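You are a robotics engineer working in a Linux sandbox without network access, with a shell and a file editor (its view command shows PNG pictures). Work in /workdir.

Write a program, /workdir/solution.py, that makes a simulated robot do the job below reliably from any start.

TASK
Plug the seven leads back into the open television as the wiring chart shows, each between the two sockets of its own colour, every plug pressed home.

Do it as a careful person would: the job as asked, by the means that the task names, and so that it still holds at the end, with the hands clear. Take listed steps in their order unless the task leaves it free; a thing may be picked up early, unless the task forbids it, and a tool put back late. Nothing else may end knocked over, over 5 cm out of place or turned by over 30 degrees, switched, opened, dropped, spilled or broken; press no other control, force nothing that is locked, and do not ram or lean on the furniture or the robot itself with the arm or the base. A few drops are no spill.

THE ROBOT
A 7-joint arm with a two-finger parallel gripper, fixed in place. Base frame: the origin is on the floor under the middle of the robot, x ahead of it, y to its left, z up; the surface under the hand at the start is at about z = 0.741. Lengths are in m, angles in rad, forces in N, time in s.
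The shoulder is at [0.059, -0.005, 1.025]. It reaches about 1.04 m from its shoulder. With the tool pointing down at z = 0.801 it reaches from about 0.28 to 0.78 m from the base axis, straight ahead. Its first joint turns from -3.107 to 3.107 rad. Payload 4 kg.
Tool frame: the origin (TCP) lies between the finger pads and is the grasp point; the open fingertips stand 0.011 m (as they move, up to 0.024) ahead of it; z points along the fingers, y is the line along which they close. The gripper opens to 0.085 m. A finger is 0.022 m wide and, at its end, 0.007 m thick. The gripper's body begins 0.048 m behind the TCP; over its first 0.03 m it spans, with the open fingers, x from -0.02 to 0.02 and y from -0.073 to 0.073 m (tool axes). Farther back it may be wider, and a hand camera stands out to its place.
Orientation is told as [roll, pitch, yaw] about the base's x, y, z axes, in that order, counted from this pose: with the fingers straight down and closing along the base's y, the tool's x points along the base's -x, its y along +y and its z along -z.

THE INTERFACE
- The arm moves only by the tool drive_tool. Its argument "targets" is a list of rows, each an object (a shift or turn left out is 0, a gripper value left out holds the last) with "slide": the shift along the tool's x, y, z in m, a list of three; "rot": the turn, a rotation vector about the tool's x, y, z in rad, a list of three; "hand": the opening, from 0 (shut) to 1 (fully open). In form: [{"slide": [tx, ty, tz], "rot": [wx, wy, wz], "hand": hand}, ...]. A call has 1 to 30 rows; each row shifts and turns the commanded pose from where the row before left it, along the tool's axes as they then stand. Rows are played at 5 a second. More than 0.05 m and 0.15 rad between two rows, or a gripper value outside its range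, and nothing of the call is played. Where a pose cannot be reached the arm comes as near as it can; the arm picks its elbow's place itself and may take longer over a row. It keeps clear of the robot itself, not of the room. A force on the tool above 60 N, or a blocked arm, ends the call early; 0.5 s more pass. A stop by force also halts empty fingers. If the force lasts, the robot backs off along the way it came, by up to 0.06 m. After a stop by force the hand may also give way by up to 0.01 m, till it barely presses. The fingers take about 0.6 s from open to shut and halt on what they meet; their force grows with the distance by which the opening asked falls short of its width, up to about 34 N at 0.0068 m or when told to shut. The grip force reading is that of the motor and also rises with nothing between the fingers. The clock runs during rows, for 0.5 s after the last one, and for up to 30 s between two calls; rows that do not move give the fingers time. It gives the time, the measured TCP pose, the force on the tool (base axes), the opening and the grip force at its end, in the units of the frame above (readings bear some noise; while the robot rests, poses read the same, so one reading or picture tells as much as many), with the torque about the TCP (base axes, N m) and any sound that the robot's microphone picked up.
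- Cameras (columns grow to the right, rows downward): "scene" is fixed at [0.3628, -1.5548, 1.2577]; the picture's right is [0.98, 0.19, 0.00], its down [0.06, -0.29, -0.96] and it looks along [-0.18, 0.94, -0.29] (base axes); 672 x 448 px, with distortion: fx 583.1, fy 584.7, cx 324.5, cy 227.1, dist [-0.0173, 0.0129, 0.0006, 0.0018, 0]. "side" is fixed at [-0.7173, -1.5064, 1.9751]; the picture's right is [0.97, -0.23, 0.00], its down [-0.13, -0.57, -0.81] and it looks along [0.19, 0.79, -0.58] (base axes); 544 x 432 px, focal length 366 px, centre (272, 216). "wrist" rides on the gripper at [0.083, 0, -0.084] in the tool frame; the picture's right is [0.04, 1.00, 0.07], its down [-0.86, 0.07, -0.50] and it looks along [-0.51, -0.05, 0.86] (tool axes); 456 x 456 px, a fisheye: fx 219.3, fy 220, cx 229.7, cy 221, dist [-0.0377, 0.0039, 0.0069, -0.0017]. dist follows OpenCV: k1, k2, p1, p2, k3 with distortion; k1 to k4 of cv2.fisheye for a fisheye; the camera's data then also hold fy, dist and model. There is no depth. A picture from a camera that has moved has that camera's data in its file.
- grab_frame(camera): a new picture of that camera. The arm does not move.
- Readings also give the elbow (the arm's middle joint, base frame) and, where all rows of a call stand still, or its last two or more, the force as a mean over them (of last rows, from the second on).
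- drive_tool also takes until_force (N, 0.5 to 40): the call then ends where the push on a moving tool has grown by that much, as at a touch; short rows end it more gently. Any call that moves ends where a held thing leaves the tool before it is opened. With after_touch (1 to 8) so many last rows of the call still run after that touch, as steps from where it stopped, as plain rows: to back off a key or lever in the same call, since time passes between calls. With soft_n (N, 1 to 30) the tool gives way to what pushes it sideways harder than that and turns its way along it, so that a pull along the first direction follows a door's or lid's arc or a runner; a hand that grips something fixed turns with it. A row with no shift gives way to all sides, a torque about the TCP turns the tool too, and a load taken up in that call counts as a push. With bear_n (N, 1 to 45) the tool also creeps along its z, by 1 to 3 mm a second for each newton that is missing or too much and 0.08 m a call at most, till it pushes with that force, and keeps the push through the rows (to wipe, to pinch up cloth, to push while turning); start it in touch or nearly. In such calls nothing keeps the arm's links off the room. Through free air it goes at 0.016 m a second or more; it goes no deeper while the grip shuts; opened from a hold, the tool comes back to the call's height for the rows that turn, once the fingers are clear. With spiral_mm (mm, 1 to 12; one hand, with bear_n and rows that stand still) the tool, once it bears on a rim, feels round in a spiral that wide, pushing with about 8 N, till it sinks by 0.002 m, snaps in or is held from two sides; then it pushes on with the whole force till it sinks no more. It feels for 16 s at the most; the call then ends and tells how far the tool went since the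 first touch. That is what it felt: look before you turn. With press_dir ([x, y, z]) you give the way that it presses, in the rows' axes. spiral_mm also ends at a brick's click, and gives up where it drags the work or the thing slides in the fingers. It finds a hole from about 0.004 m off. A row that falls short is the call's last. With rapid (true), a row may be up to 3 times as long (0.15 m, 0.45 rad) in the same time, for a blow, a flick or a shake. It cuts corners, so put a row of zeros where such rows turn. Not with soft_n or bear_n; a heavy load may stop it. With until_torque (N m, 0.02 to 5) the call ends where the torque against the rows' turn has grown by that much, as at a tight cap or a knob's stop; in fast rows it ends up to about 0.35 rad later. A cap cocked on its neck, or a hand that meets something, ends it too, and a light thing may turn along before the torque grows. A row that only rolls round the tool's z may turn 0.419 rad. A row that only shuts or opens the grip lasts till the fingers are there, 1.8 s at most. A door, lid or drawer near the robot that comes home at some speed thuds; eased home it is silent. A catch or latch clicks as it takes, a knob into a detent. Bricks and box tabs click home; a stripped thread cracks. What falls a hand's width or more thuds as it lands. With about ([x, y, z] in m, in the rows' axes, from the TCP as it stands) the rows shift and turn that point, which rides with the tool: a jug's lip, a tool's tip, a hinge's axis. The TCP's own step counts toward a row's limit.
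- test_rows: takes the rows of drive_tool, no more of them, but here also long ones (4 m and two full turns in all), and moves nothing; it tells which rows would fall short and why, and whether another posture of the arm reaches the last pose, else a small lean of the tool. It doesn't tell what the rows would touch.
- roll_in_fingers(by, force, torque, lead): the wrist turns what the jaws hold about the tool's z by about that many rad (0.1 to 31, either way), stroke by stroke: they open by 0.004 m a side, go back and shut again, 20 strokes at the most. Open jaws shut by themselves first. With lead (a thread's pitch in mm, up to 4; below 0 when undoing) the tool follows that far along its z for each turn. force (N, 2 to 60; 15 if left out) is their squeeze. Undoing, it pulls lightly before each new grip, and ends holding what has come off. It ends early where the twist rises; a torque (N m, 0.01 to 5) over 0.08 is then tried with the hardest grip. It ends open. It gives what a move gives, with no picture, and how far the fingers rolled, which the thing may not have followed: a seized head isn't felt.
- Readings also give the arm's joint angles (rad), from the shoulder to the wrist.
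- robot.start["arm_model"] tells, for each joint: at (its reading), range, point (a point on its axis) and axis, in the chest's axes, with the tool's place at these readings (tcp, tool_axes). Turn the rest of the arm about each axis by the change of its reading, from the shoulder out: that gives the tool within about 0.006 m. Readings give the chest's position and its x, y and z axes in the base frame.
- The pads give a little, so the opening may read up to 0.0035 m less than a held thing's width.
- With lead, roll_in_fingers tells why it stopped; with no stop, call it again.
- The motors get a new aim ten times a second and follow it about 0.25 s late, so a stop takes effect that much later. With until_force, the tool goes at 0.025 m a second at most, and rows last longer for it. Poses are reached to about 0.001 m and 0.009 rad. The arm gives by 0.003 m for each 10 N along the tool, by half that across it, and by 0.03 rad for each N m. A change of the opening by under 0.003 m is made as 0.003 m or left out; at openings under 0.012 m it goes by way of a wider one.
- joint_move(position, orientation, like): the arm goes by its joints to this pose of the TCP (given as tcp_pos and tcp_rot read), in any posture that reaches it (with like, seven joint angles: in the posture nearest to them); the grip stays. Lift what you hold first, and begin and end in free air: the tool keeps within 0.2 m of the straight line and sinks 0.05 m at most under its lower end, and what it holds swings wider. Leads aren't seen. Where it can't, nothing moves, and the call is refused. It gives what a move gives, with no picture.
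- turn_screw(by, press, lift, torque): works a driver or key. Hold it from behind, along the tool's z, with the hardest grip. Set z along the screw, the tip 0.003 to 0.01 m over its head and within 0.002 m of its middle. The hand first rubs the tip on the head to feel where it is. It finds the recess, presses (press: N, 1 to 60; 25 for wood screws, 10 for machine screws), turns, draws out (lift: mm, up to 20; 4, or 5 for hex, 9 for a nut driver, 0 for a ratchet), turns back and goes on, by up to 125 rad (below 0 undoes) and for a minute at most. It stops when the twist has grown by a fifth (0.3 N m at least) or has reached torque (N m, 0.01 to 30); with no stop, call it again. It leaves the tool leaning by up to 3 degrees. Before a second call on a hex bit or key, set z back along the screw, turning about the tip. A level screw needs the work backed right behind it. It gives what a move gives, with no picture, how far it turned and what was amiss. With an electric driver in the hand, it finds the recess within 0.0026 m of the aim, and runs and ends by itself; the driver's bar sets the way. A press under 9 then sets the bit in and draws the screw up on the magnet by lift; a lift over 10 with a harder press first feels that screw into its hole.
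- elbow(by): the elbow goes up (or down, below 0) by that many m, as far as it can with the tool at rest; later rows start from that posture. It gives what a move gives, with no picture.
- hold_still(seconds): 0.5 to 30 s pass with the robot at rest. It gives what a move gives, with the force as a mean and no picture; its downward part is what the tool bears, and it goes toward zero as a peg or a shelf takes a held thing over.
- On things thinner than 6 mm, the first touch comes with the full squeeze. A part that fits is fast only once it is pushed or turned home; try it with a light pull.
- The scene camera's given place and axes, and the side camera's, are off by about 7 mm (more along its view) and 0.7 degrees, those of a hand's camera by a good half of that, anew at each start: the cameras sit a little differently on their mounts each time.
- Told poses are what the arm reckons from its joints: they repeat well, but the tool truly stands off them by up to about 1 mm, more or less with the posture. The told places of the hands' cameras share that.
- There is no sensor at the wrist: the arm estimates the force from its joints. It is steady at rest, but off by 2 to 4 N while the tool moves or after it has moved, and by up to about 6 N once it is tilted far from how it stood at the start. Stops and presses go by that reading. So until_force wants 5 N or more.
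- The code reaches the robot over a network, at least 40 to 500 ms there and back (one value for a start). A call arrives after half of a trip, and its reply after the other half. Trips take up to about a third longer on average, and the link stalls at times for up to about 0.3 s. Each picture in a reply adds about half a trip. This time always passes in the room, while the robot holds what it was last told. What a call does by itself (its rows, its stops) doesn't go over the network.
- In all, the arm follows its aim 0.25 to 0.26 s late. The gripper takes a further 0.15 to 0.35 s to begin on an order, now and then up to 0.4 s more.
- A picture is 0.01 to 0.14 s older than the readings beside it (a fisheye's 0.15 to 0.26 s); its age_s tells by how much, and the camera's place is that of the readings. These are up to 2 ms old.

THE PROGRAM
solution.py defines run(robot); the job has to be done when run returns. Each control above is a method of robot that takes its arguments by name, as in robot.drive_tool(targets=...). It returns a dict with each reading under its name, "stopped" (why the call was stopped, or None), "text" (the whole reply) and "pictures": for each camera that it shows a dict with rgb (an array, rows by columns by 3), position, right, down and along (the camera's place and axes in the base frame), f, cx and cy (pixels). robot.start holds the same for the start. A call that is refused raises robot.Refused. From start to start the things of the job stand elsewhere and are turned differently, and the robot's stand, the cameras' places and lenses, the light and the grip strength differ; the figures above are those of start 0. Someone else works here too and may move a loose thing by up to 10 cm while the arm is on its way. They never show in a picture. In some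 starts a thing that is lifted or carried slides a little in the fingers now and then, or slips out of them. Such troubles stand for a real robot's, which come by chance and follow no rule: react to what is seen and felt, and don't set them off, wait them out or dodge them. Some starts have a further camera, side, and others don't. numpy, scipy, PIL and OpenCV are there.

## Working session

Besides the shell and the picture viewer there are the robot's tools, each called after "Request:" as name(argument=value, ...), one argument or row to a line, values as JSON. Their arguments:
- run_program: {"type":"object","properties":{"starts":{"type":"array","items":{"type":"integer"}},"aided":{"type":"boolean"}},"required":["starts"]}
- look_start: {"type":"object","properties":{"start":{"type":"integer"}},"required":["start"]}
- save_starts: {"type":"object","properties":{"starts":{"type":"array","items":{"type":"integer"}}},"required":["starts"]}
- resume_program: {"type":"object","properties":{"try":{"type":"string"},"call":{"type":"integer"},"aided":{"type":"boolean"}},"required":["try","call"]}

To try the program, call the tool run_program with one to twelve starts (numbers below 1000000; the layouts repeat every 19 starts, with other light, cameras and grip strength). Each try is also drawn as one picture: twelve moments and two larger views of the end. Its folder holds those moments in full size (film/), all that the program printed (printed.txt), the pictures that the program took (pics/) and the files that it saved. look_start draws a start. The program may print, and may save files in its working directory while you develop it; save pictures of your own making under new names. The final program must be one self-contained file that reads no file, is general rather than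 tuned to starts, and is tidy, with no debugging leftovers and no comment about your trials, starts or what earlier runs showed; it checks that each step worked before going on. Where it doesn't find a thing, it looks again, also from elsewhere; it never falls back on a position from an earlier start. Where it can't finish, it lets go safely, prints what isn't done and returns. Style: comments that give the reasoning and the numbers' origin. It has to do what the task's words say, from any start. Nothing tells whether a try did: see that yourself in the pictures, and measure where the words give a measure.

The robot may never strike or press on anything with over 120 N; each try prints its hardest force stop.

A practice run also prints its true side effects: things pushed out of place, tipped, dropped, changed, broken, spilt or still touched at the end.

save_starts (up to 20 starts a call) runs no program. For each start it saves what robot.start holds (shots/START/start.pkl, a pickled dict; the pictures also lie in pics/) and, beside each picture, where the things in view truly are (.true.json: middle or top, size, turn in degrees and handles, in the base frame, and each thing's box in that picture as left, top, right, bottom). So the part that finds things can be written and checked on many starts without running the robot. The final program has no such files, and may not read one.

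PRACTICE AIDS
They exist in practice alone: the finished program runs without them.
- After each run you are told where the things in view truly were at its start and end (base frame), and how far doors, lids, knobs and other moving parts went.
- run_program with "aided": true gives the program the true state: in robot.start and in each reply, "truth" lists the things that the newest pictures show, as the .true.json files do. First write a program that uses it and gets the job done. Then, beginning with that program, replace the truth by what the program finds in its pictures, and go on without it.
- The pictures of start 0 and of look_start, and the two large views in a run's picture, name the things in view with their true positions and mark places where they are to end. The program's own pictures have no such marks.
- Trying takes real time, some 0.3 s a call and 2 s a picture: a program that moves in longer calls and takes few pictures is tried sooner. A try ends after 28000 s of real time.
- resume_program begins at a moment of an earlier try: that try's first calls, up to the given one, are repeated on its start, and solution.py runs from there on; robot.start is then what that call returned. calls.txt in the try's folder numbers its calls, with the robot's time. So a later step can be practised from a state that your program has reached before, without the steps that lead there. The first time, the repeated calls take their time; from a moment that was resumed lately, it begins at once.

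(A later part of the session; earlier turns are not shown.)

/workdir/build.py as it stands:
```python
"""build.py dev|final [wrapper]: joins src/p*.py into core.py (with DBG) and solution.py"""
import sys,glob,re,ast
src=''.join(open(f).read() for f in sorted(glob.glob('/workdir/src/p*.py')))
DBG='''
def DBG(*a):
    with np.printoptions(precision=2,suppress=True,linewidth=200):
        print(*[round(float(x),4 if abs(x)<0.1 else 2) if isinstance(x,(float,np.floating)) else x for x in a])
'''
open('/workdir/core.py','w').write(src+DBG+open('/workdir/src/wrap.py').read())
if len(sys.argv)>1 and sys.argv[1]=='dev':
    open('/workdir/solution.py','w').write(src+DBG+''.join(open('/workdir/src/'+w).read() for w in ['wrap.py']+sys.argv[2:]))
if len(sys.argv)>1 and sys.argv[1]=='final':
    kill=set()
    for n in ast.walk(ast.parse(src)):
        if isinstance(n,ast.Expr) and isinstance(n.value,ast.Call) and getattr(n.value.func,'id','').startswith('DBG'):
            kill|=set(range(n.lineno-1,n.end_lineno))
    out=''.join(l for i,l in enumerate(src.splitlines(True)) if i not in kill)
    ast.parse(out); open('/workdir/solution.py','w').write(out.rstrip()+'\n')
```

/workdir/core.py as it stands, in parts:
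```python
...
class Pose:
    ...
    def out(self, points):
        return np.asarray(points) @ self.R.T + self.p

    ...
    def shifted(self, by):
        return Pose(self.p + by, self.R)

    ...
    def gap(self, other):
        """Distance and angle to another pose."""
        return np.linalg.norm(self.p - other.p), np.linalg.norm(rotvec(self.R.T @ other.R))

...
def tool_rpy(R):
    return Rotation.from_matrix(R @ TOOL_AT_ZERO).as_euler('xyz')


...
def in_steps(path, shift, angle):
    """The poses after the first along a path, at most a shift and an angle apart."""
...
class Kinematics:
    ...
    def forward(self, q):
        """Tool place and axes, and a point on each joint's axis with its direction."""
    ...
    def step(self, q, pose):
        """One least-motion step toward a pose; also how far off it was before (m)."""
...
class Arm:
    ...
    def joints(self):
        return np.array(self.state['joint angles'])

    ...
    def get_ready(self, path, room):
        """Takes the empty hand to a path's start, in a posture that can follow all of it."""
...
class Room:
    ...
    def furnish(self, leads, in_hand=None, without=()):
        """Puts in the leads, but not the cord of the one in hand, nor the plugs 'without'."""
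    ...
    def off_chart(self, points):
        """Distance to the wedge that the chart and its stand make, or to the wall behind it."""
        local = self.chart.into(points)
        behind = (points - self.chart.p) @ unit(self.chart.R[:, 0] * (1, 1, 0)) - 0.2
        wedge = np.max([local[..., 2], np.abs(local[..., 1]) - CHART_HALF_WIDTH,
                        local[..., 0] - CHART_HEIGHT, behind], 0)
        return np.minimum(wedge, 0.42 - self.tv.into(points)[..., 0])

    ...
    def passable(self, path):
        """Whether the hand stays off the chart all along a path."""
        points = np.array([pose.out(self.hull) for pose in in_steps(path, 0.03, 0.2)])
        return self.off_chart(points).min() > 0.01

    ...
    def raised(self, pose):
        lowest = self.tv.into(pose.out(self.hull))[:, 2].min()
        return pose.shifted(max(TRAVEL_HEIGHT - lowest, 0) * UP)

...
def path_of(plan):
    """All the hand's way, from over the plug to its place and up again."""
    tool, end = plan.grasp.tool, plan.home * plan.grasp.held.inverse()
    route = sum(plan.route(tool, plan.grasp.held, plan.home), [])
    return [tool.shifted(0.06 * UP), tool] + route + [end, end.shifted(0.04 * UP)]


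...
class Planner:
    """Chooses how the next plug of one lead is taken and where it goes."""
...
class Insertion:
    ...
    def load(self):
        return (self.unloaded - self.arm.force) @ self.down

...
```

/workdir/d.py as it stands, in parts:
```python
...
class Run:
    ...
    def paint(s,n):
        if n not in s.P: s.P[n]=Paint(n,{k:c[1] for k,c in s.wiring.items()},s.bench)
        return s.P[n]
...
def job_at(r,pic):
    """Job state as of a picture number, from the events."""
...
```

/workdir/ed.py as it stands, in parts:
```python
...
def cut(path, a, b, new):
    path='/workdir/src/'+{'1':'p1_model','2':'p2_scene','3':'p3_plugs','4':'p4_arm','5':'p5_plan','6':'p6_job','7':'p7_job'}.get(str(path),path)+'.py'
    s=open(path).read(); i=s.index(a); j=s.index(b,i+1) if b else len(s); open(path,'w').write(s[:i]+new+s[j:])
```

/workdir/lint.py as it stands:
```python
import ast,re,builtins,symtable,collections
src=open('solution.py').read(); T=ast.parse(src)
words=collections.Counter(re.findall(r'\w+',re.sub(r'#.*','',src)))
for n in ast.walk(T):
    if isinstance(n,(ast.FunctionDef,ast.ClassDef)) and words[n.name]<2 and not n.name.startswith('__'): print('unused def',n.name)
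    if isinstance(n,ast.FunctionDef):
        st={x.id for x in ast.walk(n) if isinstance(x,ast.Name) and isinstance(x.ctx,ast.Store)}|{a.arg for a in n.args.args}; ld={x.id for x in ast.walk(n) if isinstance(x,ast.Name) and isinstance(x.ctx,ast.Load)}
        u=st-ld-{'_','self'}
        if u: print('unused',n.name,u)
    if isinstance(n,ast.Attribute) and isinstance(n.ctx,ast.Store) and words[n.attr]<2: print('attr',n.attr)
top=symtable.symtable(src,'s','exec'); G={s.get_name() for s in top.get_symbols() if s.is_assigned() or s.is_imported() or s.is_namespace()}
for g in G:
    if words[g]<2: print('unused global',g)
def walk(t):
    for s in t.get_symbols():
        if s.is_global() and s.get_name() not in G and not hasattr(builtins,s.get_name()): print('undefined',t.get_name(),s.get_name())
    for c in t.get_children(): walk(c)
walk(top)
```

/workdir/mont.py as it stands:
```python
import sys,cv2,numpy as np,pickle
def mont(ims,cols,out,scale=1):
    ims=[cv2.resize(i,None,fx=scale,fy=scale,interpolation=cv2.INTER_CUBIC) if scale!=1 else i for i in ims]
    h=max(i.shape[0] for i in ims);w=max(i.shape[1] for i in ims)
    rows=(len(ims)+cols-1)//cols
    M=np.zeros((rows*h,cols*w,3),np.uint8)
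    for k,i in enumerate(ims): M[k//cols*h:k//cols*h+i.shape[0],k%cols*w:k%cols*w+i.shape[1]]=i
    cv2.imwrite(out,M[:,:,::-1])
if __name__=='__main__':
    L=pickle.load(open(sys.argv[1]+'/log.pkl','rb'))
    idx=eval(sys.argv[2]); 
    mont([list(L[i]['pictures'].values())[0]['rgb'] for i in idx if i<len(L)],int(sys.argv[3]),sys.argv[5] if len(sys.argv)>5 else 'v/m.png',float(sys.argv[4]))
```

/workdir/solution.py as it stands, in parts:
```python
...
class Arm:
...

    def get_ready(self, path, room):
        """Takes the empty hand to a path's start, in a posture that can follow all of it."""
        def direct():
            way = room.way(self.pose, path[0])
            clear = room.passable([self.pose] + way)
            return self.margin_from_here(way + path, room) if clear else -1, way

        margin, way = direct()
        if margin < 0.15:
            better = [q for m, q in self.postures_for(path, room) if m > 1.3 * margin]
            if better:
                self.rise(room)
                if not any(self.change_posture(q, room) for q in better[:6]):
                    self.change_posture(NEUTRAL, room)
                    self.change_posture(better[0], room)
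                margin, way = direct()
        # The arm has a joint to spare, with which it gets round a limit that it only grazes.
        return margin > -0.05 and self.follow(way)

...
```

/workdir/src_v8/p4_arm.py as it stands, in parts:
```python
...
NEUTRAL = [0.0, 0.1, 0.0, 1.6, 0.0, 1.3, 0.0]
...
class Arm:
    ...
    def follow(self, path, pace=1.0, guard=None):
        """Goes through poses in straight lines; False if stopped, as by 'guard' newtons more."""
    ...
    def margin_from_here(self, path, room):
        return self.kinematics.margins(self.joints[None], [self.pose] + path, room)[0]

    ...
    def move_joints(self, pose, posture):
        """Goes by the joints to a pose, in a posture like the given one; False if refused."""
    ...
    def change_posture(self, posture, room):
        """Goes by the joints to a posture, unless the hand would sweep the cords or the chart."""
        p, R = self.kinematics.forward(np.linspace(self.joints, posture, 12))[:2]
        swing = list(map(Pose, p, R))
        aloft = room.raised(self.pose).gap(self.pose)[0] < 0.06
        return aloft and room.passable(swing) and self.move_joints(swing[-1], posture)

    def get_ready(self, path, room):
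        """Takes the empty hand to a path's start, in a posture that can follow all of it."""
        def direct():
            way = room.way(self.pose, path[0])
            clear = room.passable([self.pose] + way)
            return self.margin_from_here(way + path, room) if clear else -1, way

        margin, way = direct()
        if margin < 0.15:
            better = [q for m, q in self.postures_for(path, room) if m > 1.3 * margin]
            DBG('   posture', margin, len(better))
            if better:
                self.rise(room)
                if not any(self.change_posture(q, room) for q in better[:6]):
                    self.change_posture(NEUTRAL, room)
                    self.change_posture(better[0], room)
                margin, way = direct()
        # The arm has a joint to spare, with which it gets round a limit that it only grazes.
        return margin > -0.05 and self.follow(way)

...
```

```bash
cd /workdir && export OMP_NUM_THREADS=1 OPENBLAS_NUM_THREADS=1; python3 build.py >/dev/null; cmp solution.py v/solution_031.py; cat > t56.py <<'E'
from d import *
import core
core.DBG=lambda *a:None
r=Run(sys.argv[1]); pic=int(sys.argv[2]); job,L=job_at(r,pic); lead=L[sys.argv[3]]
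for l in L.values(): l.paint=r.paint(l.name)
arm,room=job.arm,job.room
print('pose',arm.pose.p,arm.pose.R[:,2],arm.joints,'loose',[p.p for p in lead.loose])
plan=Planner(arm,room,job.scout.leads,lead).plan(); path=path_of(plan); room.furnish(job.scout.leads)
print('path0',path[0].p,path[0].R[:,2])
def sim_follow(path,pace=1,guard=None):
    q=arm.joints[None]
    for pose in in_steps([arm.pose]+path,0.01,0.03): q,_=arm.kinematics.step(q,pose)
    arm.state=dict(arm.state,**{'tcp_pos':path[-1].p,'tcp_rot':tool_rpy(path[-1].R),'joint angles':q[0]})
    print(' follow ->',path[-1].p,q[0],guard); return True
def sim_joint(pose,q):
    arm.state=dict(arm.state,**{'tcp_pos':pose.p,'tcp_rot':tool_rpy(pose.R),'joint angles':np.array(q)}); print(' joint ->',pose.p,np.array(q)); return True
arm.follow=sim_follow; arm.move_joints=sim_joint
cp=arm.change_posture
def change(q,room):
    p,R=arm.kinematics.forward(np.linspace(arm.joints,q,12))[:2]; sw=list(map(Pose,p,R))
    print(' change',np.round(q,2),'lack',room.raised(arm.pose).gap(arm.pose)[0].round(3),'chart',np.array([room.off_chart(s.out(room.hull)).min() for s in sw]).round(2))
    return cp(q,room)
arm.change_posture=change
print(arm.get_ready(path,room))
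E
python3 t56.py 033_start126 16 green;python3 t56.py 033_start126 15 green; python3 t56.py 033_start126 69 yellow; python3 -c "
import pickle;L=pickle.load(open('runs/033_start126/log.pkl','rb'));print(L['start']['arm_model']['range'])"
```

```text
pose [0.3507 0.0152 1.0036] [ 0.2972  0.0126 -0.9547] [-1.213  0.791 -2.173  2.204 -2.231 -1.361  1.936] loose [array([0.331 , 0.4388, 0.7528]), array([0.5881, 0.475 , 0.7528])]
path0 [0.5686 0.4721 0.8291] [ 0.8813  0.131  -0.454 ]
 follow -> [0.3507 0.0152 1.0036] [-1.0152  0.8179 -1.9337  1.9677 -2.3906 -1.5453  2.0915] None
 change [ 0.28  0.89 -1.1   1.21  1.06  1.08 -1.21] lack 0.0 chart [0.37 0.27 0.2  0.11 0.06 0.05 0.07 0.1  0.11 0.12 0.11 0.08]
 joint -> [0.5686 0.4721 0.9887] [ 0.2822  0.8899 -1.0961  1.2079  1.0561  1.0757 -1.213 ]
 follow -> [0.5686 0.4721 0.8291] [ 0.753   1.088  -0.5173  1.6743  2.1049  1.2162 -2.4741] None
True
pose [0.5872 0.5837 0.8323] [ 0.4552  0.4526 -0.7668] [ 0.447  1.162 -0.915  1.272 -1.536 -0.67   0.913] loose [array([0.331 , 0.4388, 0.7528]), array([0.5881, 0.475 , 0.7528])]
path0 [0.5686 0.4721 0.8291] [ 0.8813  0.131  -0.454 ]
 follow -> [0.5872 0.5837 0.9939] [ 0.4261  1.0004 -1.1042  1.1047 -1.8329 -0.9161  1.2543] None
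 change [ 0.28  0.89 -1.1   1.21  1.06  1.08 -1.21] lack 0.0 chart [ 0.05  0.   -0.01 -0.    0.02  0.06  0.08  0.1   0.11  0.11  0.1   0.08]
 change [ 0.24  0.99 -1.3   1.21  1.24  1.2  -1.28] lack 0.0 chart [ 0.05  0.   -0.01  0.    0.04  0.07  0.1   0.12  0.13  0.13  0.11  0.08]
 change [ 0.36  0.8  -0.85  1.21  0.83  0.96 -1.11] lack 0.0 chart [ 0.05  0.   -0.02 -0.01  0.01  0.04  0.06  0.08  0.1   0.1   0.1   0.08]
 change [ 1.25  0.8   1.02  1.26 -0.88  1.   -0.07] lack 0.0 chart [ 0.05  0.02  0.   -0.01 -0.01 -0.    0.01  0.03  0.03  0.05  0.06  0.08]
 change [ 1.07  0.69  0.6   1.25 -0.51  0.85 -0.28] lack 0.0 chart [ 0.05  0.02 -0.   -0.01 -0.    0.    0.02  0.04  0.05  0.06  0.07  0.08]
 change [ 1.04  0.68  0.54  1.25 -0.45  0.84 -0.31] lack 0.0 chart [ 0.05  0.02 -0.   -0.01 -0.    0.    0.02  0.04  0.05  0.06  0.07  0.08]
 change [0.  0.1 0.  1.6 0.  1.3 0. ] lack 0.0 chart [ 0.05  0.   -0.02 -0.03 -0.02  0.    0.03  0.07  0.12  0.17  0.23  0.32]
 change [ 0.28  0.89 -1.1   1.21  1.06  1.08 -1.21] lack 0.0 chart [ 0.05  0.   -0.01 -0.    0.02  0.06  0.08  0.1   0.11  0.11  0.1   0.08]
False
pose [ 0.705  -0.0323  0.8231] [ 0.3817 -0.0114 -0.9242] [-0.663  1.346 -1.485  1.508 -1.492 -1.251  2.072] loose [array([ 0.5161, -0.2623,  0.7528]), array([ 0.726 , -0.1391,  0.7531])]
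path0 [ 0.7091 -0.1491  0.8296] [ 0.7455  0.4407 -0.5   ]
 follow -> [ 0.705  -0.0323  0.9843] [-0.6315  1.1279 -1.6379  1.3031 -1.7174 -1.4605  2.2438] None
 change [-0.43  0.63 -0.35  1.29  0.29  0.83  0.56] lack 0.0 chart [ 0.1   0.07  0.04 -0.   -0.03 -0.05 -0.05 -0.04 -0.01  0.03  0.08  0.15]
 change [-0.32  0.61 -0.15  1.3   0.12  0.81  0.68] lack 0.0 chart [ 0.1   0.06  0.04 -0.   -0.03 -0.05 -0.05 -0.04 -0.01  0.03  0.08  0.15]
 change [-0.57  0.69 -0.64  1.28  0.56  0.88  0.4 ] lack 0.0 chart [ 0.1   0.07  0.04 -0.   -0.03 -0.04 -0.04 -0.03 -0.01  0.04  0.08  0.15]
 change [-0.57  0.69 -0.65  1.28  0.56  0.88  0.39] lack 0.0 chart [ 0.1   0.07  0.04 -0.   -0.03 -0.04 -0.04 -0.03 -0.01  0.04  0.08  0.15]
 change [-0.25  0.6  -0.03  1.3   0.01  0.8   0.75] lack 0.0 chart [ 0.1   0.06  0.04  0.   -0.03 -0.05 -0.05 -0.04 -0.01  0.03  0.07  0.15]
 change [-0.73  0.83 -1.07  1.28  0.94  1.04  0.18] lack 0.0 chart [ 0.1   0.07  0.03 -0.01 -0.03 -0.03 -0.03 -0.02  0.01  0.05  0.09  0.15]
 change [0.  0.1 0.  1.6 0.  1.3 0. ] lack 0.0 chart [ 0.1   0.06  0.02 -0.02 -0.03 -0.03 -0.01  0.04  0.1   0.17  0.23  0.32]
 change [-0.43  0.63 -0.35  1.29  0.29  0.83  0.56] lack 0.0 chart [ 0.1   0.07  0.04 -0.   -0.03 -0.05 -0.05 -0.04 -0.01  0.03  0.08  0.15]
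False
[[-3.05433, 3.05433], [-2.19911, 2.19911], [-3.05433, 3.05433], [0.03491, 2.53073], [-3.05433, 3.05433], [-2.04204, 2.04204], [-3.05433, 3.05433]]
```

```bash
cd /workdir && export OMP_NUM_THREADS=1 OPENBLAS_NUM_THREADS=1; cat ed.py; python3 - <<'E'
p='src/p4_arm.py'; s=open(p).read()
old='''        aloft = room.raised(self.pose).gap(self.pose)[0] < 0.06
        return aloft and room.passable(swing) and self.move_joints(swing[-1], posture)
'''
new='''        aloft = room.raised(self.pose).gap(self.pose)[0] < 0.06
        return aloft and room.passable(swing) and self.move_joints(swing[-1], posture)

    def go_neutral(self, room):
        """Goes to the neutral posture, first backing off from the chart if the swing needs room."""
        for _ in range(3):
            back = room.raised(self.pose).shifted(-0.07 * room.tv.R[:, 0])
            if self.change_posture(NEUTRAL, room) or self.margin_from_here([back], room) <= 0 \\
                    or not room.passable([self.pose, back]) or not self.follow([back]):
                break
'''
assert s.count(old)==1; s=s.replace(old,new)
old='''                    self.change_posture(NEUTRAL, room)
                    self.change_posture(better[0], room)'''
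new='''                    self.go_neutral(room)
                    self.change_posture(better[0], room)'''
assert s.count(old)==1; s=s.replace(old,new)
open(p,'w').write(s)
E
python3 build.py; grep -n NEUTRAL src/*.py; python3 t56.py 033_start126 15 green | tail -9; python3 t56.py 033_start126 69 yellow | tail -9; grep -c "did not get over" runs/0{21,27,30,31}_*/printed.txt | grep -v ':0'
```

```text
def sub(path, old, new):
    path='/workdir/src/'+{'1':'p1_model','2':'p2_scene','3':'p3_plugs','4':'p4_arm','5':'p5_plan','6':'p6_job','7':'p7_job'}.get(str(path),path)+'.py'
    s=open(path).read(); assert s.count(old)==1,(path,old,s.count(old)); open(path,'w').write(s.replace(old,new))
def cut(path, a, b, new):
    path='/workdir/src/'+{'1':'p1_model','2':'p2_scene','3':'p3_plugs','4':'p4_arm','5':'p5_plan','6':'p6_job','7':'p7_job'}.get(str(path),path)+'.py'
    s=open(path).read(); i=s.index(a); j=s.index(b,i+1) if b else len(s); open(path,'w').write(s[:i]+new+s[j:])
src/p4_arm.py:6:NEUTRAL = [0.0, 0.1, 0.0, 1.6, 0.0, 1.3, 0.0]
src/p4_arm.py:195:            if self.change_posture(NEUTRAL, room) or self.margin_from_here([back], room) <= 0 \
src/p6_job.py:71:            if not arm.move_joints(pose, NEUTRAL):
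 change [ 1.04  0.68  0.54  1.25 -0.45  0.84 -0.31] lack 0.0 chart [ 0.05  0.02 -0.   -0.01 -0.    0.    0.02  0.04  0.05  0.06  0.07  0.08]
 change [0.  0.1 0.  1.6 0.  1.3 0. ] lack 0.0 chart [ 0.05  0.   -0.02 -0.03 -0.02  0.    0.03  0.07  0.12  0.17  0.23  0.32]
 follow -> [0.5214 0.5598 0.9941] [ 0.3882  0.8801 -1.0913  1.3719 -1.7879 -0.8695  1.0241] None
 change [0.  0.1 0.  1.6 0.  1.3 0. ] lack 0.0 chart [0.12 0.07 0.04 0.04 0.04 0.05 0.08 0.11 0.14 0.19 0.24 0.32]
 joint -> [0.4575 0.0013 1.0966] [0.  0.1 0.  1.6 0.  1.3 0. ]
 change [ 0.28  0.89 -1.1   1.21  1.06  1.08 -1.21] lack 0.0 chart [0.32 0.29 0.25 0.22 0.2  0.17 0.15 0.13 0.11 0.1  0.08 0.08]
 joint -> [0.5686 0.4721 0.9887] [ 0.2822  0.8899 -1.0961  1.2079  1.0561  1.0757 -1.213 ]
 follow -> [0.5686 0.4721 0.8291] [ 0.753   1.088  -0.5173  1.6743  2.1049  1.2162 -2.4741] None
True
 follow -> [ 0.6392 -0.0562  0.9844] [-0.8052  1.0951 -1.7078  1.5443 -1.7556 -1.446   2.1548] None
 change [0.  0.1 0.  1.6 0.  1.3 0. ] lack 0.0 chart [0.16 0.11 0.08 0.03 0.01 0.01 0.03 0.06 0.12 0.18 0.24 0.32]
 follow -> [ 0.5734 -0.0801  0.9846] [-0.9798  1.0719 -1.7945  1.7478 -1.799  -1.4355  2.0994] None
 change [0.  0.1 0.  1.6 0.  1.3 0. ] lack 0.0 chart [0.22 0.16 0.12 0.08 0.05 0.05 0.06 0.09 0.14 0.19 0.25 0.32]
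 joint -> [0.4575 0.0013 1.0966] [0.  0.1 0.  1.6 0.  1.3 0. ]
 change [-0.43  0.63 -0.35  1.29  0.29  0.83  0.56] lack 0.0 chart [0.32 0.3  0.28 0.26 0.24 0.23 0.21 0.2  0.19 0.18 0.16 0.15]
 joint -> [ 0.7091 -0.1491  0.9896] [-0.428   0.631  -0.3537  1.2907  0.2949  0.8257  0.5639]
 follow -> [ 0.7091 -0.1491  0.8296] [-1.1753  1.3631 -1.1136  1.6148  0.2113  0.1807  1.24  ] None
True
runs/021_start107/printed.txt:4
runs/027_start114/printed.txt:1
runs/027_start118/printed.txt:1
runs/031_start126/printed.txt:4
```

```bash
cd /workdir && export OMP_NUM_THREADS=1 OPENBLAS_NUM_THREADS=1; python3 - <<'E'
from ed import *
cut(4,'    def go_neutral','    def get_ready','''    def go_neutral(self, room):
        """Goes to the neutral posture, backing off from the chart if the swing needs the room."""
        # From a hand's length away, the chart is not what hinders the swing.
        while not self.change_posture(NEUTRAL, room) and room.off_chart(self.pose.p) < 0.3:
            back = room.raised(self.pose).shifted(-0.07 * room.tv.R[:, 0])
            clear = room.passable([self.pose, back]) and self.margin_from_here([back], room) > 0
            if not (clear and self.follow([back])):
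                break

''')
E
python3 build.py; python3 t56.py 033_start126 15 green | tail -7 | cut -c1-150; python3 t56.py 033_start126 69 yellow | tail -9 | cut -c1-150; python3 build.py final; python3 lint.py; awk 'length>100' solution.py; grep -c DBG solution.py; diff solution.py v/solution_031.py; cp -r src src_v9; cp solution.py v/solution_034.py; ls runs | sed 's/.*start//' | sort -n | uniq | tail -5
```

```text
 follow -> [0.5214 0.5598 0.9941] [ 0.3882  0.8801 -1.0913  1.3719 -1.7879 -0.8695  1.0241] None
 change [0.  0.1 0.  1.6 0.  1.3 0. ] lack 0.0 chart [0.12 0.07 0.04 0.04 0.04 0.05 0.08 0.11 0.14 0.19 0.24 0.32]
 joint -> [0.4575 0.0013 1.0966] [0.  0.1 0.  1.6 0.  1.3 0. ]
 change [ 0.28  0.89 -1.1   1.21  1.06  1.08 -1.21] lack 0.0 chart [0.32 0.29 0.25 0.22 0.2  0.17 0.15 0.13 0.11 0.1  0.08 0.08]
 joint -> [0.5686 0.4721 0.9887] [ 0.2822  0.8899 -1.0961  1.2079  1.0561  1.0757 -1.213 ]
 follow -> [0.5686 0.4721 0.8291] [ 0.753   1.088  -0.5173  1.6743  2.1049  1.2162 -2.4741] None
True
 follow -> [ 0.6392 -0.0562  0.9844] [-0.8052  1.0951 -1.7078  1.5443 -1.7556 -1.446   2.1548] None
 change [0.  0.1 0.  1.6 0.  1.3 0. ] lack 0.0 chart [0.16 0.11 0.08 0.03 0.01 0.01 0.03 0.06 0.12 0.18 0.24 0.32]
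 follow -> [ 0.5734 -0.0801  0.9846] [-0.9798  1.0719 -1.7945  1.7478 -1.799  -1.4355  2.0994] None
 change [0.  0.1 0.  1.6 0.  1.3 0. ] lack 0.0 chart [0.22 0.16 0.12 0.08 0.05 0.05 0.06 0.09 0.14 0.19 0.25 0.32]
 joint -> [0.4575 0.0013 1.0966] [0.  0.1 0.  1.6 0.  1.3 0. ]
 change [-0.43  0.63 -0.35  1.29  0.29  0.83  0.56] lack 0.0 chart [0.32 0.3  0.28 0.26 0.24 0.23 0.21 0.2  0.19 0.18 0.16 0.15]
 joint -> [ 0.7091 -0.1491  0.9896] [-0.428   0.631  -0.3537  1.2907  0.2949  0.8257  0.5639]
 follow -> [ 0.7091 -0.1491  0.8296] [-1.1753  1.3631 -1.1136  1.6148  0.2113  0.1807  1.24  ] None
True
unused def run
unused global run
0
1286,1294d1285
<     def go_neutral(self, room):
<         """Goes to the neutral posture, backing off from the chart if the swing needs the room."""
<         # From a hand's length away, the chart is not what hinders the swing.
<         while not self.change_posture(NEUTRAL, room) and room.off_chart(self.pose.p) < 0.3:
<             back = room.raised(self.pose).shifted(-0.07 * room.tv.R[:, 0])
<             clear = room.passable([self.pose, back]) and self.margin_from_here([back], room) > 0
<             if not (clear and self.follow([back])):
<                 break
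< 
1308c1299
<                     self.go_neutral(room)
---
>                     self.change_posture(NEUTRAL, room)
126
127
128
129
130
```

Request:
run_program(
  starts=[131,132,133,134,135,136,137,138,139,140,141,145],
)

```text
start 131: the program ran to its end; ended at 4748 s after 2382 calls; force stops 1, the hardest at 60 N; side effects: none; picture: runs/034_start131/film.png
truly, at the start (base frame, m): brown lead middle [0.58, 0.085, 0.749]; brown plug middle [0.464, 0.134, 0.752], turned -114.0 degrees; brown plug middle [0.696, 0.038, 0.752], turned -115.0 degrees; pink lead middle [0.6, 0.18, 0.75]; pink plug middle [0.477, 0.171, 0.752], turned -92.0 degrees; pink plug middle [0.716, 0.219, 0.752], turned -64.0 degrees; red lead middle [0.649, 0.175, 0.749]; red plug middle [0.521, 0.214, 0.752], turned -106.0 degrees; red plug middle [0.777, 0.139, 0.752], turned -105.0 degrees; blue lead middle [0.413, -0.548, 0.749]; blue plug middle [0.288, -0.51, 0.752], turned -106.0 degrees; blue plug middle [0.539, -0.584, 0.752], turned -106.0 degrees; green lead middle [0.535, 0.28, 0.749]; green plug middle [0.401, 0.278, 0.752], turned -88.0 degrees; green plug middle [0.668, 0.286, 0.752], turned -88.0 degrees; yellow lead middle [0.507, -0.411, 0.749]
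truly, at the end (base frame, m): brown lead middle [0.488, 0.034, 0.857]; brown plug middle [0.46, 0.07, 0.792], turned -108.0 degrees; brown plug middle [0.529, 0.007, 0.792], turned -107.0 degrees; pink lead middle [0.603, -0.043, 0.846]; pink plug middle [0.627, -0.096, 0.792], turned -107.0 degrees; pink plug middle [0.588, -0.013, 0.792], turned -110.0 degrees; red lead middle [0.494, -0.001, 0.822]; red plug middle [0.471, 0.102, 0.779], turned 140.0 degrees; red plug middle [0.542, -0.092, 0.792], turned -108.0 degrees; blue lead middle [0.552, -0.247, 0.846]; blue plug middle [0.598, -0.186, 0.792], turned -108.0 degrees; blue plug middle [0.519, -0.255, 0.793], turned -107.0 degrees; green lead middle [0.457, -0.112, 0.83]; green plug middle [0.412, -0.079, 0.793], turned 71.0 degrees; green plug middle [0.456, -0.18, 0.793], turned -108.0 degrees; yellow lead middle [0.399, -0.192, 0.854]
red lead: its plug slipped in the fingers
red lead: its plug sits badly in the fingers
red lead: the fingers missed it
red lead: the lead was held back or lost on the way
red lead: the fingers missed it
brown lead: its plug went out of sight
red lead: there is no way to take its plug
red lead: the fingers missed it
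red lead: the lead was held back or lost on the way
red lead: its plug is not where it was expected
red lead: its plug sits badly in the fingers
red lead: its plug is not where it was expected
brown lead: the pads did not close flat on its plug
Not plugged in at both ends: red

start 132: the program ran to its end; ended at 1805 s after 1033 calls; force stops 0; side effects: none; picture: runs/034_start132/film.png
truly, at the start (base frame, m): brown lead middle [0.541, 0.15, 0.749]; brown plug middle [0.416, 0.146, 0.752], turned -85.0 degrees; brown plug middle [0.667, 0.147, 0.752], turned -95.0 degrees; pink lead middle [0.453, 0.161, 0.75]; pink plug middle [0.329, 0.161, 0.752], turned -88.0 degrees; pink plug middle [0.577, 0.162, 0.754], turned -89.0 degrees; red lead middle [0.597, 0.178, 0.749]; red plug middle [0.464, 0.171, 0.752], turned -86.0 degrees; red plug middle [0.731, 0.182, 0.752], turned -89.0 degrees; blue lead middle [0.493, -0.497, 0.75]; blue plug middle [0.362, -0.499, 0.752], turned -88.0 degrees; blue plug middle [0.624, -0.498, 0.755], turned -92.0 degrees; green lead middle [0.622, 0.283, 0.749]; green plug middle [0.489, 0.291, 0.752], turned -93.0 degrees; green plug middle [0.756, 0.278, 0.752], turned -93.0 degrees; yellow lead middle [0.562, -0.366, 0.749]
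truly, at the end (base frame, m): brown lead middle [0.411, 0.033, 0.841]; brown plug middle [0.392, 0.07, 0.793], turned 88.0 degrees; brown plug middle [0.476, 0.025, 0.793], turned -93.0 degrees; pink lead middle [0.584, -0.015, 0.851]; pink plug middle [0.538, 0.023, 0.793], turned -93.0 degrees; pink plug middle [0.596, -0.048, 0.793], turned 87.0 degrees; red lead middle [0.493, -0.104, 0.845]; red plug middle [0.508, -0.175, 0.793], turned 87.0 degrees; red plug middle [0.513, -0.067, 0.793], turned -93.0 degrees; blue lead middle [0.552, -0.189, 0.855]; blue plug middle [0.592, -0.142, 0.792], turned -93.0 degrees; blue plug middle [0.533, -0.229, 0.793], turned -93.0 degrees; green lead middle [0.404, -0.13, 0.857]; green plug middle [0.384, -0.087, 0.793], turned -95.0 degrees; green plug middle [0.453, -0.174, 0.792], turned -95.0 degrees; yellow lead middle [0.407, -0.19, 0.855]
green lead: its plug slipped in the fingers
All seven leads are plugged in.

start 133: the program ran to its end; ended at 1701 s after 841 calls; force stops 0; side effects: none; picture: runs/034_start133/film.png
truly, at the start (base frame, m): brown lead middle [0.448, 0.144, 0.745]; brown plug middle [0.325, 0.174, 0.748], turned -104.0 degrees; brown plug middle [0.57, 0.115, 0.748], turned -104.0 degrees; pink lead middle [0.473, 0.243, 0.745]; pink plug middle [0.352, 0.271, 0.748], turned -102.0 degrees; pink plug middle [0.594, 0.218, 0.748], turned -102.0 degrees; red lead middle [0.562, 0.161, 0.745]; red plug middle [0.439, 0.211, 0.748], turned -112.0 degrees; red plug middle [0.687, 0.113, 0.748], turned -112.0 degrees; blue lead middle [0.329, -0.496, 0.745]; blue plug middle [0.202, -0.464, 0.748], turned -104.0 degrees; blue plug middle [0.456, -0.526, 0.748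], turned -104.0 degrees; green lead middle [0.505, 0.305, 0.745]; green plug middle [0.376, 0.341, 0.748], turned -105.0 degrees; green plug middle [0.635, 0.272, 0.748], turned -105.0 degrees; yellow lead middle [0.431, -0.425, 0.745]
truly, at the end (base frame, m): brown lead middle [0.37, 0.039, 0.838]; brown plug middle [0.433, 0.024, 0.788], turned 85.0 degrees; brown plug middle [0.352, 0.074, 0.788], turned -96.0 degrees; pink lead middle [0.511, -0.001, 0.838]; pink plug middle [0.548, -0.056, 0.788], turned 82.0 degrees; pink plug middle [0.495, 0.017, 0.788], turned -97.0 degrees; red lead middle [0.438, -0.143, 0.836]; red plug middle [0.464, -0.071, 0.788], turned 84.0 degrees; red plug middle [0.451, -0.179, 0.788], turned -96.0 degrees; blue lead middle [0.495, -0.197, 0.851]; blue plug middle [0.537, -0.152, 0.788], turned -97.0 degrees; blue plug middle [0.473, -0.234, 0.789], turned -97.0 degrees; green lead middle [0.377, -0.098, 0.836]; green plug middle [0.334, -0.082, 0.788], turned 82.0 degrees; green plug middle [0.397, -0.172, 0.789], turned -97.0 degrees; yellow lead middle [0.363, -0.169, 0.834]
All seven leads are plugged in.

start 134: the program ran to its end; ended at 2223 s after 1142 calls; force stops 0; side effects: none; picture: runs/034_start134/film.png
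truly, at the start (base frame, m): brown lead middle [0.527, 0.06, 0.74]; brown plug middle [0.403, 0.08, 0.743], turned -99.0 degrees; brown plug middle [0.652, 0.042, 0.743], turned -99.0 degrees; pink lead middle [0.602, 0.135, 0.74]; pink plug middle [0.482, 0.166, 0.743], turned -104.0 degrees; pink plug middle [0.723, 0.107, 0.743], turned -104.0 degrees; red lead middle [0.65, 0.077, 0.74]; red plug middle [0.526, 0.126, 0.743], turned -111.0 degrees; red plug middle [0.775, 0.029, 0.743], turned -111.0 degrees; blue lead middle [0.414, -0.548, 0.74]; blue plug middle [0.284, -0.565, 0.743], turned -85.0 degrees; blue plug middle [0.544, -0.527, 0.743], turned -82.0 degrees; green lead middle [0.654, 0.182, 0.74]; green plug middle [0.526, 0.221, 0.743], turned -106.0 degrees; green plug middle [0.783, 0.146, 0.743], turned -106.0 degrees; yellow lead middle [0.458, -0.48, 0.74]
truly, at the end (base frame, m): brown lead middle [0.481, -0.044, 0.828]; brown plug middle [0.471, -0.005, 0.783], turned 77.0 degrees; brown plug middle [0.545, -0.064, 0.783], turned -102.0 degrees; pink lead middle [0.629, -0.132, 0.844]; pink plug middle [0.65, -0.158, 0.783], turned 76.0 degrees; pink plug middle [0.605, -0.078, 0.783], turned 74.0 degrees; red lead middle [0.56, -0.202, 0.834]; red plug middle [0.539, -0.268, 0.783], turned -102.0 degrees; red plug middle [0.565, -0.161, 0.783], turned 76.0 degrees; blue lead middle [0.622, -0.295, 0.815]; blue plug middle [0.628, -0.25, 0.783], turned -105.0 degrees; blue plug middle [0.554, -0.325, 0.783], turned -105.0 degrees; green lead middle [0.476, -0.179, 0.827]; green plug middle [0.434, -0.158, 0.783], turned 74.0 degrees; green plug middle [0.486, -0.255, 0.783], turned -104.0 degrees; yellow lead middle [0.439, -0.29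, 0.845]
green lead: its plug sits badly in the fingers
green lead: its plug sits badly in the fingers
brown lead: its plug slipped in the fingers
All seven leads are plugged in.

start 135: the program ran to its end; ended at 1508 s after 829 calls; force stops 0; side effects: none; picture: runs/034_start135/film.png
truly, at the start (base frame, m): brown lead middle [0.42, 0.221, 0.74]; brown plug middle [0.297, 0.193, 0.743], turned -77.0 degrees; brown plug middle [0.542, 0.251, 0.743], turned -77.0 degrees; pink lead middle [0.388, 0.296, 0.74]; pink plug middle [0.51, 0.314, 0.743], turned -82.0 degrees; red lead middle [0.49, 0.29, 0.74]; red plug middle [0.362, 0.254, 0.743], turned -74.0 degrees; red plug middle [0.618, 0.328, 0.743], turned -74.0 degrees; blue lead middle [0.639, -0.436, 0.74]; blue plug middle [0.525, -0.501, 0.743], turned -60.0 degrees; blue plug middle [0.751, -0.368, 0.743], turned -60.0 degrees; green lead middle [0.534, 0.352, 0.74]; green plug middle [0.668, 0.342, 0.743], turned -95.0 degrees; yellow lead middle [0.626, -0.28, 0.74]; yellow plug middle [0.506, -0.318, 0.743], turned -72.0 degrees; yellow plug middle [0.745, -0.239, 0.743], turned -72.0 degrees
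truly, at the end (base frame, m): brown lead middle [0.375, 0.101, 0.835]; brown plug middle [0.439, 0.11, 0.783], turned 107.0 degrees; brown plug middle [0.345, 0.126, 0.783], turned -74.0 degrees; pink lead middle [0.528, 0.109, 0.833]; pink plug middle [0.576, 0.079, 0.783], turned 104.0 degrees; pink plug middle [0.498, 0.127, 0.783], turned -75.0 degrees; red lead middle [0.496, -0.009, 0.835]; red plug middle [0.533, -0.071, 0.783], turned 104.0 degrees; red plug middle [0.504, 0.034, 0.784], turned -74.0 degrees; blue lead middle [0.576, -0.072, 0.848]; blue plug middle [0.602, -0.013, 0.784], turned -74.0 degrees; blue plug middle [0.574, -0.113, 0.784], turned -74.0 degrees; green lead middle [0.418, -0.067, 0.845]; green plug middle [0.388, -0.026, 0.783], turned 109.0 degrees; green plug middle [0.48, -0.086, 0.783], turned -75.0 degrees; yellow lead middle [0.443, -0.117, 0.847]
All seven leads are plugged in.

start 136: the program ran to its end; ended at 2042 s after 1140 calls; force stops 0; side effects: none; picture: runs/034_start136/film.png
truly, at the start (base frame, m): brown lead middle [0.477, 0.346, 0.752]; brown plug middle [0.364, 0.29, 0.754], turned -63.0 degrees; brown plug middle [0.589, 0.403, 0.754], turned -63.0 degrees; pink lead middle [0.377, 0.382, 0.751]; pink plug middle [0.258, 0.345, 0.754], turned -72.0 degrees; pink plug middle [0.495, 0.42, 0.754], turned -72.0 degrees; red lead middle [0.422, 0.315, 0.751]; red plug middle [0.29, 0.3, 0.754], turned -83.0 degrees; red plug middle [0.555, 0.332, 0.754], turned -83.0 degrees; blue lead middle [0.661, -0.258, 0.751]; blue plug middle [0.53, -0.245, 0.754], turned -95.0 degrees; blue plug middle [0.791, -0.268, 0.754], turned -95.0 degrees; green lead middle [0.343, 0.471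, 0.751]; green plug middle [0.216, 0.429, 0.754], turned -71.0 degrees; green plug middle [0.469, 0.516, 0.754], turned -71.0 degrees; yellow lead middle [0.522, -0.218, 0.751]
truly, at the end (base frame, m): brown lead middle [0.337, 0.166, 0.843]; brown plug middle [0.308, 0.195, 0.794], turned 107.0 degrees; brown plug middle [0.402, 0.179, 0.795], turned -74.0 degrees; pink lead middle [0.516, 0.177, 0.855]; pink plug middle [0.462, 0.197, 0.795], turned -74.0 degrees; pink plug middle [0.54, 0.149, 0.794], turned 107.0 degrees; red lead middle [0.469, 0.03, 0.844]; red plug middle [0.467, 0.104, 0.795], turned 108.0 degrees; red plug middle [0.497, -0.001, 0.795], turned -74.0 degrees; blue lead middle [0.571, -0.007, 0.821]; blue plug middle [0.538, -0.044, 0.794], turned -72.0 degrees; blue plug middle [0.566, 0.058, 0.794], turned 104.0 degrees; green lead middle [0.381, 0.015, 0.856]; green plug middle [0.351, 0.044, 0.795], turned 108.0 degrees; green plug middle [0.444, -0.017, 0.795], turned -75.0 degrees; yellow lead middle [0.412, -0.028, 0.842]
blue lead: its plug slipped in the fingers
All seven leads are plugged in.

start 137: the program ran to its end; ended at 1881 s after 989 calls; force stops 0; side effects: none; picture: runs/034_start137/film.png
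truly, at the start (base frame, m): brown lead middle [0.581, -0.021, 0.75]; brown plug middle [0.486, 0.059, 0.752], turned -127.0 degrees; brown plug middle [0.68, -0.098, 0.752], turned -129.0 degrees; pink lead middle [0.578, 0.134, 0.749]; pink plug middle [0.455, 0.148, 0.752], turned -96.0 degrees; pink plug middle [0.702, 0.123, 0.752], turned -96.0 degrees; red lead middle [0.514, 0.101, 0.749]; red plug middle [0.388, 0.143, 0.752], turned -108.0 degrees; red plug middle [0.642, 0.062, 0.752], turned -108.0 degrees; blue lead middle [0.39, -0.598, 0.749]; blue plug middle [0.26, -0.611, 0.752], turned -84.0 degrees; blue plug middle [0.52, -0.583, 0.752], turned -84.0 degrees; green lead middle [0.555, 0.193, 0.749]; green plug middle [0.422, 0.213, 0.752], turned -98.0 degrees; green plug middle [0.687, 0.177, 0.752], turned -98.0 degrees; yellow lead middle [0.53, -0.498, 0.749]
truly, at the end (base frame, m): brown lead middle [0.455, -0.034, 0.85]; brown plug middle [0.43, -0.008, 0.792], turned 78.0 degrees; brown plug middle [0.505, -0.066, 0.792], turned 78.0 degrees; pink lead middle [0.614, -0.118, 0.843]; pink plug middle [0.565, -0.08, 0.792], turned -103.0 degrees; pink plug middle [0.611, -0.159, 0.792], turned 79.0 degrees; red lead middle [0.491, -0.227, 0.843]; red plug middle [0.526, -0.164, 0.792], turned 79.0 degrees; red plug middle [0.502, -0.27, 0.792], turned -103.0 degrees; blue lead middle [0.542, -0.293, 0.853]; blue plug middle [0.59, -0.252, 0.792], turned -102.0 degrees; blue plug middle [0.517, -0.328, 0.792], turned -101.0 degrees; green lead middle [0.405, -0.21, 0.855]; green plug middle [0.395, -0.161, 0.792], turned 80.0 degrees; green plug middle [0.448, -0.259, 0.792], turned -104.0 degrees; yellow lead middle [0.398, -0.282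, 0.856]
yellow lead: its plug went out of sight
All seven leads are plugged in.

start 138: the program ran to its end; ended at 3986 s after 2434 calls; force stops 0; side effects: none; picture: runs/034_start138/film.png
truly, at the start (base frame, m): brown lead middle [0.568, 0.212, 0.741]; brown plug middle [0.446, 0.245, 0.746], turned -105.0 degrees; brown plug middle [0.689, 0.178, 0.744], turned -106.0 degrees; pink lead middle [0.6, 0.36, 0.741]; pink plug middle [0.479, 0.334, 0.744], turned -77.0 degrees; pink plug middle [0.721, 0.388, 0.744], turned -77.0 degrees; red lead middle [0.488, 0.251, 0.741]; red plug middle [0.354, 0.26, 0.744], turned -93.0 degrees; red plug middle [0.621, 0.245, 0.744], turned -93.0 degrees; blue lead middle [0.558, -0.439, 0.741]; blue plug middle [0.431, -0.473, 0.744], turned -74.0 degrees; blue plug middle [0.683, -0.403, 0.744], turned -74.0 degrees; green lead middle [0.505, 0.386, 0.741]; green plug middle [0.372, 0.376, 0.744], turned -85.0 degrees; green plug middle [0.638, 0.399, 0.744], turned -85.0 degrees; yellow lead middle [0.545, -0.324, 0.741]
truly, at the end (base frame, m): brown lead middle [0.431, 0.141, 0.84]; brown plug middle [0.408, 0.18, 0.784], turned -98.0 degrees; brown plug middle [0.489, 0.13, 0.784], turned -95.0 degrees; pink lead middle [0.58, 0.081, 0.845]; pink plug middle [0.605, 0.049, 0.784], turned 82.0 degrees; pink plug middle [0.551, 0.123, 0.784], turned 81.0 degrees; red lead middle [0.494, -0.002, 0.836]; red plug middle [0.508, -0.072, 0.786], turned 81.0 degrees; red plug middle [0.52, 0.035, 0.784], turned -97.0 degrees; blue lead middle [0.552, -0.099, 0.843]; blue plug middle [0.593, -0.045, 0.784], turned -98.0 degrees; blue plug middle [0.529, -0.128, 0.784], turned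 -95.0 degrees; green lead middle [0.436, 0.008, 0.83]; green plug middle [0.39, 0.024, 0.784], turned 81.0 degrees; green plug middle [0.453, -0.066, 0.784], turned -97.0 degrees; yellow lead middle [0.42, -0.062, 0.83]
red lead: its plug did not snap in
pink lead: its plug did not snap in
pink lead: its plug slipped in the fingers
pink lead: its plug did not snap in
brown lead: its plug did not snap in
brown lead: its plug did not snap in
white lead: its plug did not snap in
All seven leads are plugged in.

start 139: the program ran to its end; ended at 2016 s after 1111 calls; force stops 0; side effects: none; picture: runs/034_start139/film.png
truly, at the start (base frame, m): brown lead middle [0.458, 0.172, 0.743]; brown plug middle [0.334, 0.194, 0.746], turned -100.0 degrees; brown plug middle [0.582, 0.152, 0.746], turned -100.0 degrees; pink lead middle [0.544, 0.243, 0.744]; pink plug middle [0.429, 0.29, 0.746], turned -112.0 degrees; pink plug middle [0.659, 0.197, 0.747], turned -112.0 degrees; red lead middle [0.574, 0.212, 0.743]; red plug middle [0.443, 0.189, 0.746], turned -79.0 degrees; red plug middle [0.705, 0.238, 0.746], turned -79.0 degrees; blue lead middle [0.365, -0.505, 0.743]; blue plug middle [0.49, -0.545, 0.746], turned -108.0 degrees; green lead middle [0.474, 0.297, 0.743]; green plug middle [0.342, 0.319, 0.746], turned -99.0 degrees; green plug middle [0.607, 0.277, 0.746], turned -99.0 degrees; yellow lead middle [0.433, -0.36, 0.743]; yellow plug middle [0.309, -0.341, 0.746], turned -98.0 degrees
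truly, at the end (base frame, m): brown lead middle [0.466, 0.133, 0.84]; brown plug middle [0.418, 0.142, 0.786], turned 74.0 degrees; brown plug middle [0.492, 0.082, 0.786], turned 77.0 degrees; pink lead middle [0.596, 0.039, 0.844]; pink plug middle [0.552, 0.067, 0.787], turned 75.0 degrees; pink plug middle [0.596, -0.012, 0.788], turned 76.0 degrees; red lead middle [0.485, -0.047, 0.837]; red plug middle [0.485, -0.122, 0.787], turned 74.0 degrees; red plug middle [0.511, -0.015, 0.787], turned -103.0 degrees; blue lead middle [0.56, -0.149, 0.815]; blue plug middle [0.499, -0.18, 0.786], turned 74.0 degrees; blue plug middle [0.573, -0.105, 0.786], turned 75.0 degrees; green lead middle [0.422, -0.032, 0.833]; green plug middle [0.38, -0.011, 0.787], turned 74.0 degrees; green plug middle [0.431, -0.108, 0.787], turned -104.0 degrees; yellow lead middle [0.399, -0.1, 0.833]
blue lead: its plug went out of sight
brown lead: the fingers missed it
white lead: the fingers missed it
All seven leads are plugged in.

start 140: the program ran to its end; ended at 1685 s after 938 calls; force stops 0; side effects: none; picture: runs/034_start140/film.png
truly, at the start (base frame, m): brown lead middle [0.454, 0.188, 0.748]; brown plug middle [0.329, 0.205, 0.751], turned -97.0 degrees; brown plug middle [0.579, 0.174, 0.751], turned -97.0 degrees; pink lead middle [0.52, 0.292, 0.748]; pink plug middle [0.409, 0.347, 0.751], turned -115.0 degrees; pink plug middle [0.633, 0.24, 0.751], turned -115.0 degrees; red lead middle [0.452, 0.246, 0.748]; red plug middle [0.321, 0.274, 0.751], turned -102.0 degrees; red plug middle [0.583, 0.22, 0.751], turned -102.0 degrees; blue lead middle [0.282, -0.469, 0.748]; blue plug middle [0.151, -0.483, 0.751], turned -83.0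 degrees; blue plug middle [0.412, -0.452, 0.751], turned -83.0 degrees; green lead middle [0.477, 0.352, 0.748]; green plug middle [0.35, 0.394, 0.751], turned -108.0 degrees; green plug middle [0.605, 0.313, 0.751], turned -108.0 degrees; yellow lead middle [0.445, -0.339, 0.748]
truly, at the end (base frame, m): brown lead middle [0.345, 0.104, 0.842]; brown plug middle [0.335, 0.142, 0.791], turned 74.0 degrees; brown plug middle [0.406, 0.078, 0.791], turned -106.0 degrees; pink lead middle [0.51, 0.035, 0.84]; pink plug middle [0.505, -0.021, 0.792], turned -107.0 degrees; pink plug middle [0.465, 0.06, 0.791], turned -110.0 degrees; red lead middle [0.391, -0.07, 0.85]; red plug middle [0.387, -0.125, 0.791], turned 72.0 degrees; red plug middle [0.42, -0.02, 0.791], turned -105.0 degrees; blue lead middle [0.462, -0.155, 0.821]; blue plug middle [0.399, -0.183, 0.791], turned 71.0 degrees; blue plug middle [0.477, -0.112, 0.791], turned 71.0 degrees; green lead middle [0.335, -0.051, 0.833]; green plug middle [0.289, -0.009, 0.791], turned 71.0 degrees; green plug middle [0.335, -0.108, 0.792], turned -107.0 degrees; yellow lead middle [0.306, -0.098, 0.838]
All seven leads are plugged in.

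start 141: the program ran to its end; ended at 1715 s after 882 calls; force stops 0; side effects: none; picture: runs/034_start141/film.png
truly, at the start (base frame, m): brown lead middle [0.374, 0.324, 0.737]; brown plug middle [0.249, 0.308, 0.74], turned -82.0 degrees; brown plug middle [0.498, 0.342, 0.74], turned -82.0 degrees; pink lead middle [0.351, 0.419, 0.737]; pink plug middle [0.231, 0.389, 0.74], turned -76.0 degrees; pink plug middle [0.472, 0.45, 0.74], turned -76.0 degrees; red lead middle [0.455, 0.423, 0.737]; red plug middle [0.327, 0.385, 0.74], turned -73.0 degrees; red plug middle [0.582, 0.464, 0.74], turned -73.0 degrees; blue lead middle [0.617, -0.273, 0.737]; blue plug middle [0.502, -0.335, 0.74], turned -61.0 degrees; blue plug middle [0.73, -0.207, 0.74], turned -59.0 degrees; green lead middle [0.418, 0.484, 0.737]; green plug middle [0.286, 0.46, 0.74], turned -79.0 degrees; green plug middle [0.549, 0.512, 0.74], turned -79.0 degrees; yellow lead middle [0.606, -0.172, 0.737]
truly, at the end (base frame, m): brown lead middle [0.326, 0.183, 0.828]; brown plug middle [0.389, 0.199, 0.78], turned 111.0 degrees; brown plug middle [0.295, 0.208, 0.78], turned -69.0 degrees; pink lead middle [0.495, 0.191, 0.843]; pink plug middle [0.447, 0.22, 0.78], turned -72.0 degrees; pink plug middle [0.529, 0.178, 0.78], turned -70.0 degrees; red lead middle [0.456, 0.088, 0.831]; red plug middle [0.496, 0.026, 0.781], turned 108.0 degrees; red plug middle [0.459, 0.129, 0.78], turned -70.0 degrees; blue lead middle [0.542, 0.028, 0.842]; blue plug middle [0.561, 0.088, 0.78], turned -70.0 degrees; blue plug middle [0.54, -0.014, 0.78], turned -69.0 degrees; green lead middle [0.393, 0.065, 0.827]; green plug middle [0.348, 0.06, 0.781], turned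 107.0 degrees; green plug middle [0.444, 0.007, 0.781], turned -70.0 degrees; yellow lead middle [0.413, -0.005, 0.828]
yellow lead: its plug went out of sight
All seven leads are plugged in.

start 145: the program ran to its end; ended at 1849 s after 917 calls; force stops 0; side effects: none; picture: runs/034_start145/film.png
truly, at the start (base frame, m): brown lead middle [0.359, 0.277, 0.74]; brown plug middle [0.236, 0.249, 0.743], turned -77.0 degrees; brown plug middle [0.481, 0.306, 0.743], turned -77.0 degrees; pink lead middle [0.408, 0.38, 0.74]; pink plug middle [0.291, 0.338, 0.743], turned -70.0 degrees; pink plug middle [0.524, 0.423, 0.743], turned -70.0 degrees; red lead middle [0.405, 0.304, 0.74]; red plug middle [0.275, 0.275, 0.743], turned -77.0 degrees; red plug middle [0.535, 0.336, 0.743], turned -77.0 degrees; blue lead middle [0.615, -0.348, 0.74]; blue plug middle [0.485, -0.332, 0.743], turned -96.0 degrees; blue plug middle [0.746, -0.36, 0.743], turned -96.0 degrees; green lead middle [0.46, 0.456, 0.74]; green plug middle [0.328, 0.438, 0.743], turned -82.0 degrees; green plug middle [0.593, 0.476, 0.743], turned -82.0 degrees; yellow lead middle [0.622, -0.202, 0.74]
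truly, at the end (base frame, m): brown lead middle [0.311, 0.141, 0.832]; brown plug middle [0.374, 0.158, 0.783], turned 111.0 degrees; brown plug middle [0.279, 0.167, 0.783], turned -69.0 degrees; pink lead middle [0.463, 0.17, 0.836]; pink plug middle [0.513, 0.138, 0.783], turned -70.0 degrees; pink plug middle [0.432, 0.18, 0.783], turned -71.0 degrees; red lead middle [0.442, 0.045, 0.836]; red plug middle [0.482, -0.015, 0.783], turned 108.0 degrees; red plug middle [0.444, 0.088, 0.784], turned -70.0 degrees; blue lead middle [0.536, 0.008, 0.847]; blue plug middle [0.546, 0.049, 0.783], turned 110.0 degrees; blue plug middle [0.526, -0.054, 0.783], turned 112.0 degrees; green lead middle [0.379, 0.024, 0.831]; green plug middle [0.333, 0.019, 0.784], turned 109.0 degrees; green plug middle [0.43, -0.033, 0.784], turned -70.0 degrees; yellow lead middle [0.395, -0.042, 0.816]
yellow lead: its plug sits badly in the fingers
All seven leads are plugged in.
```

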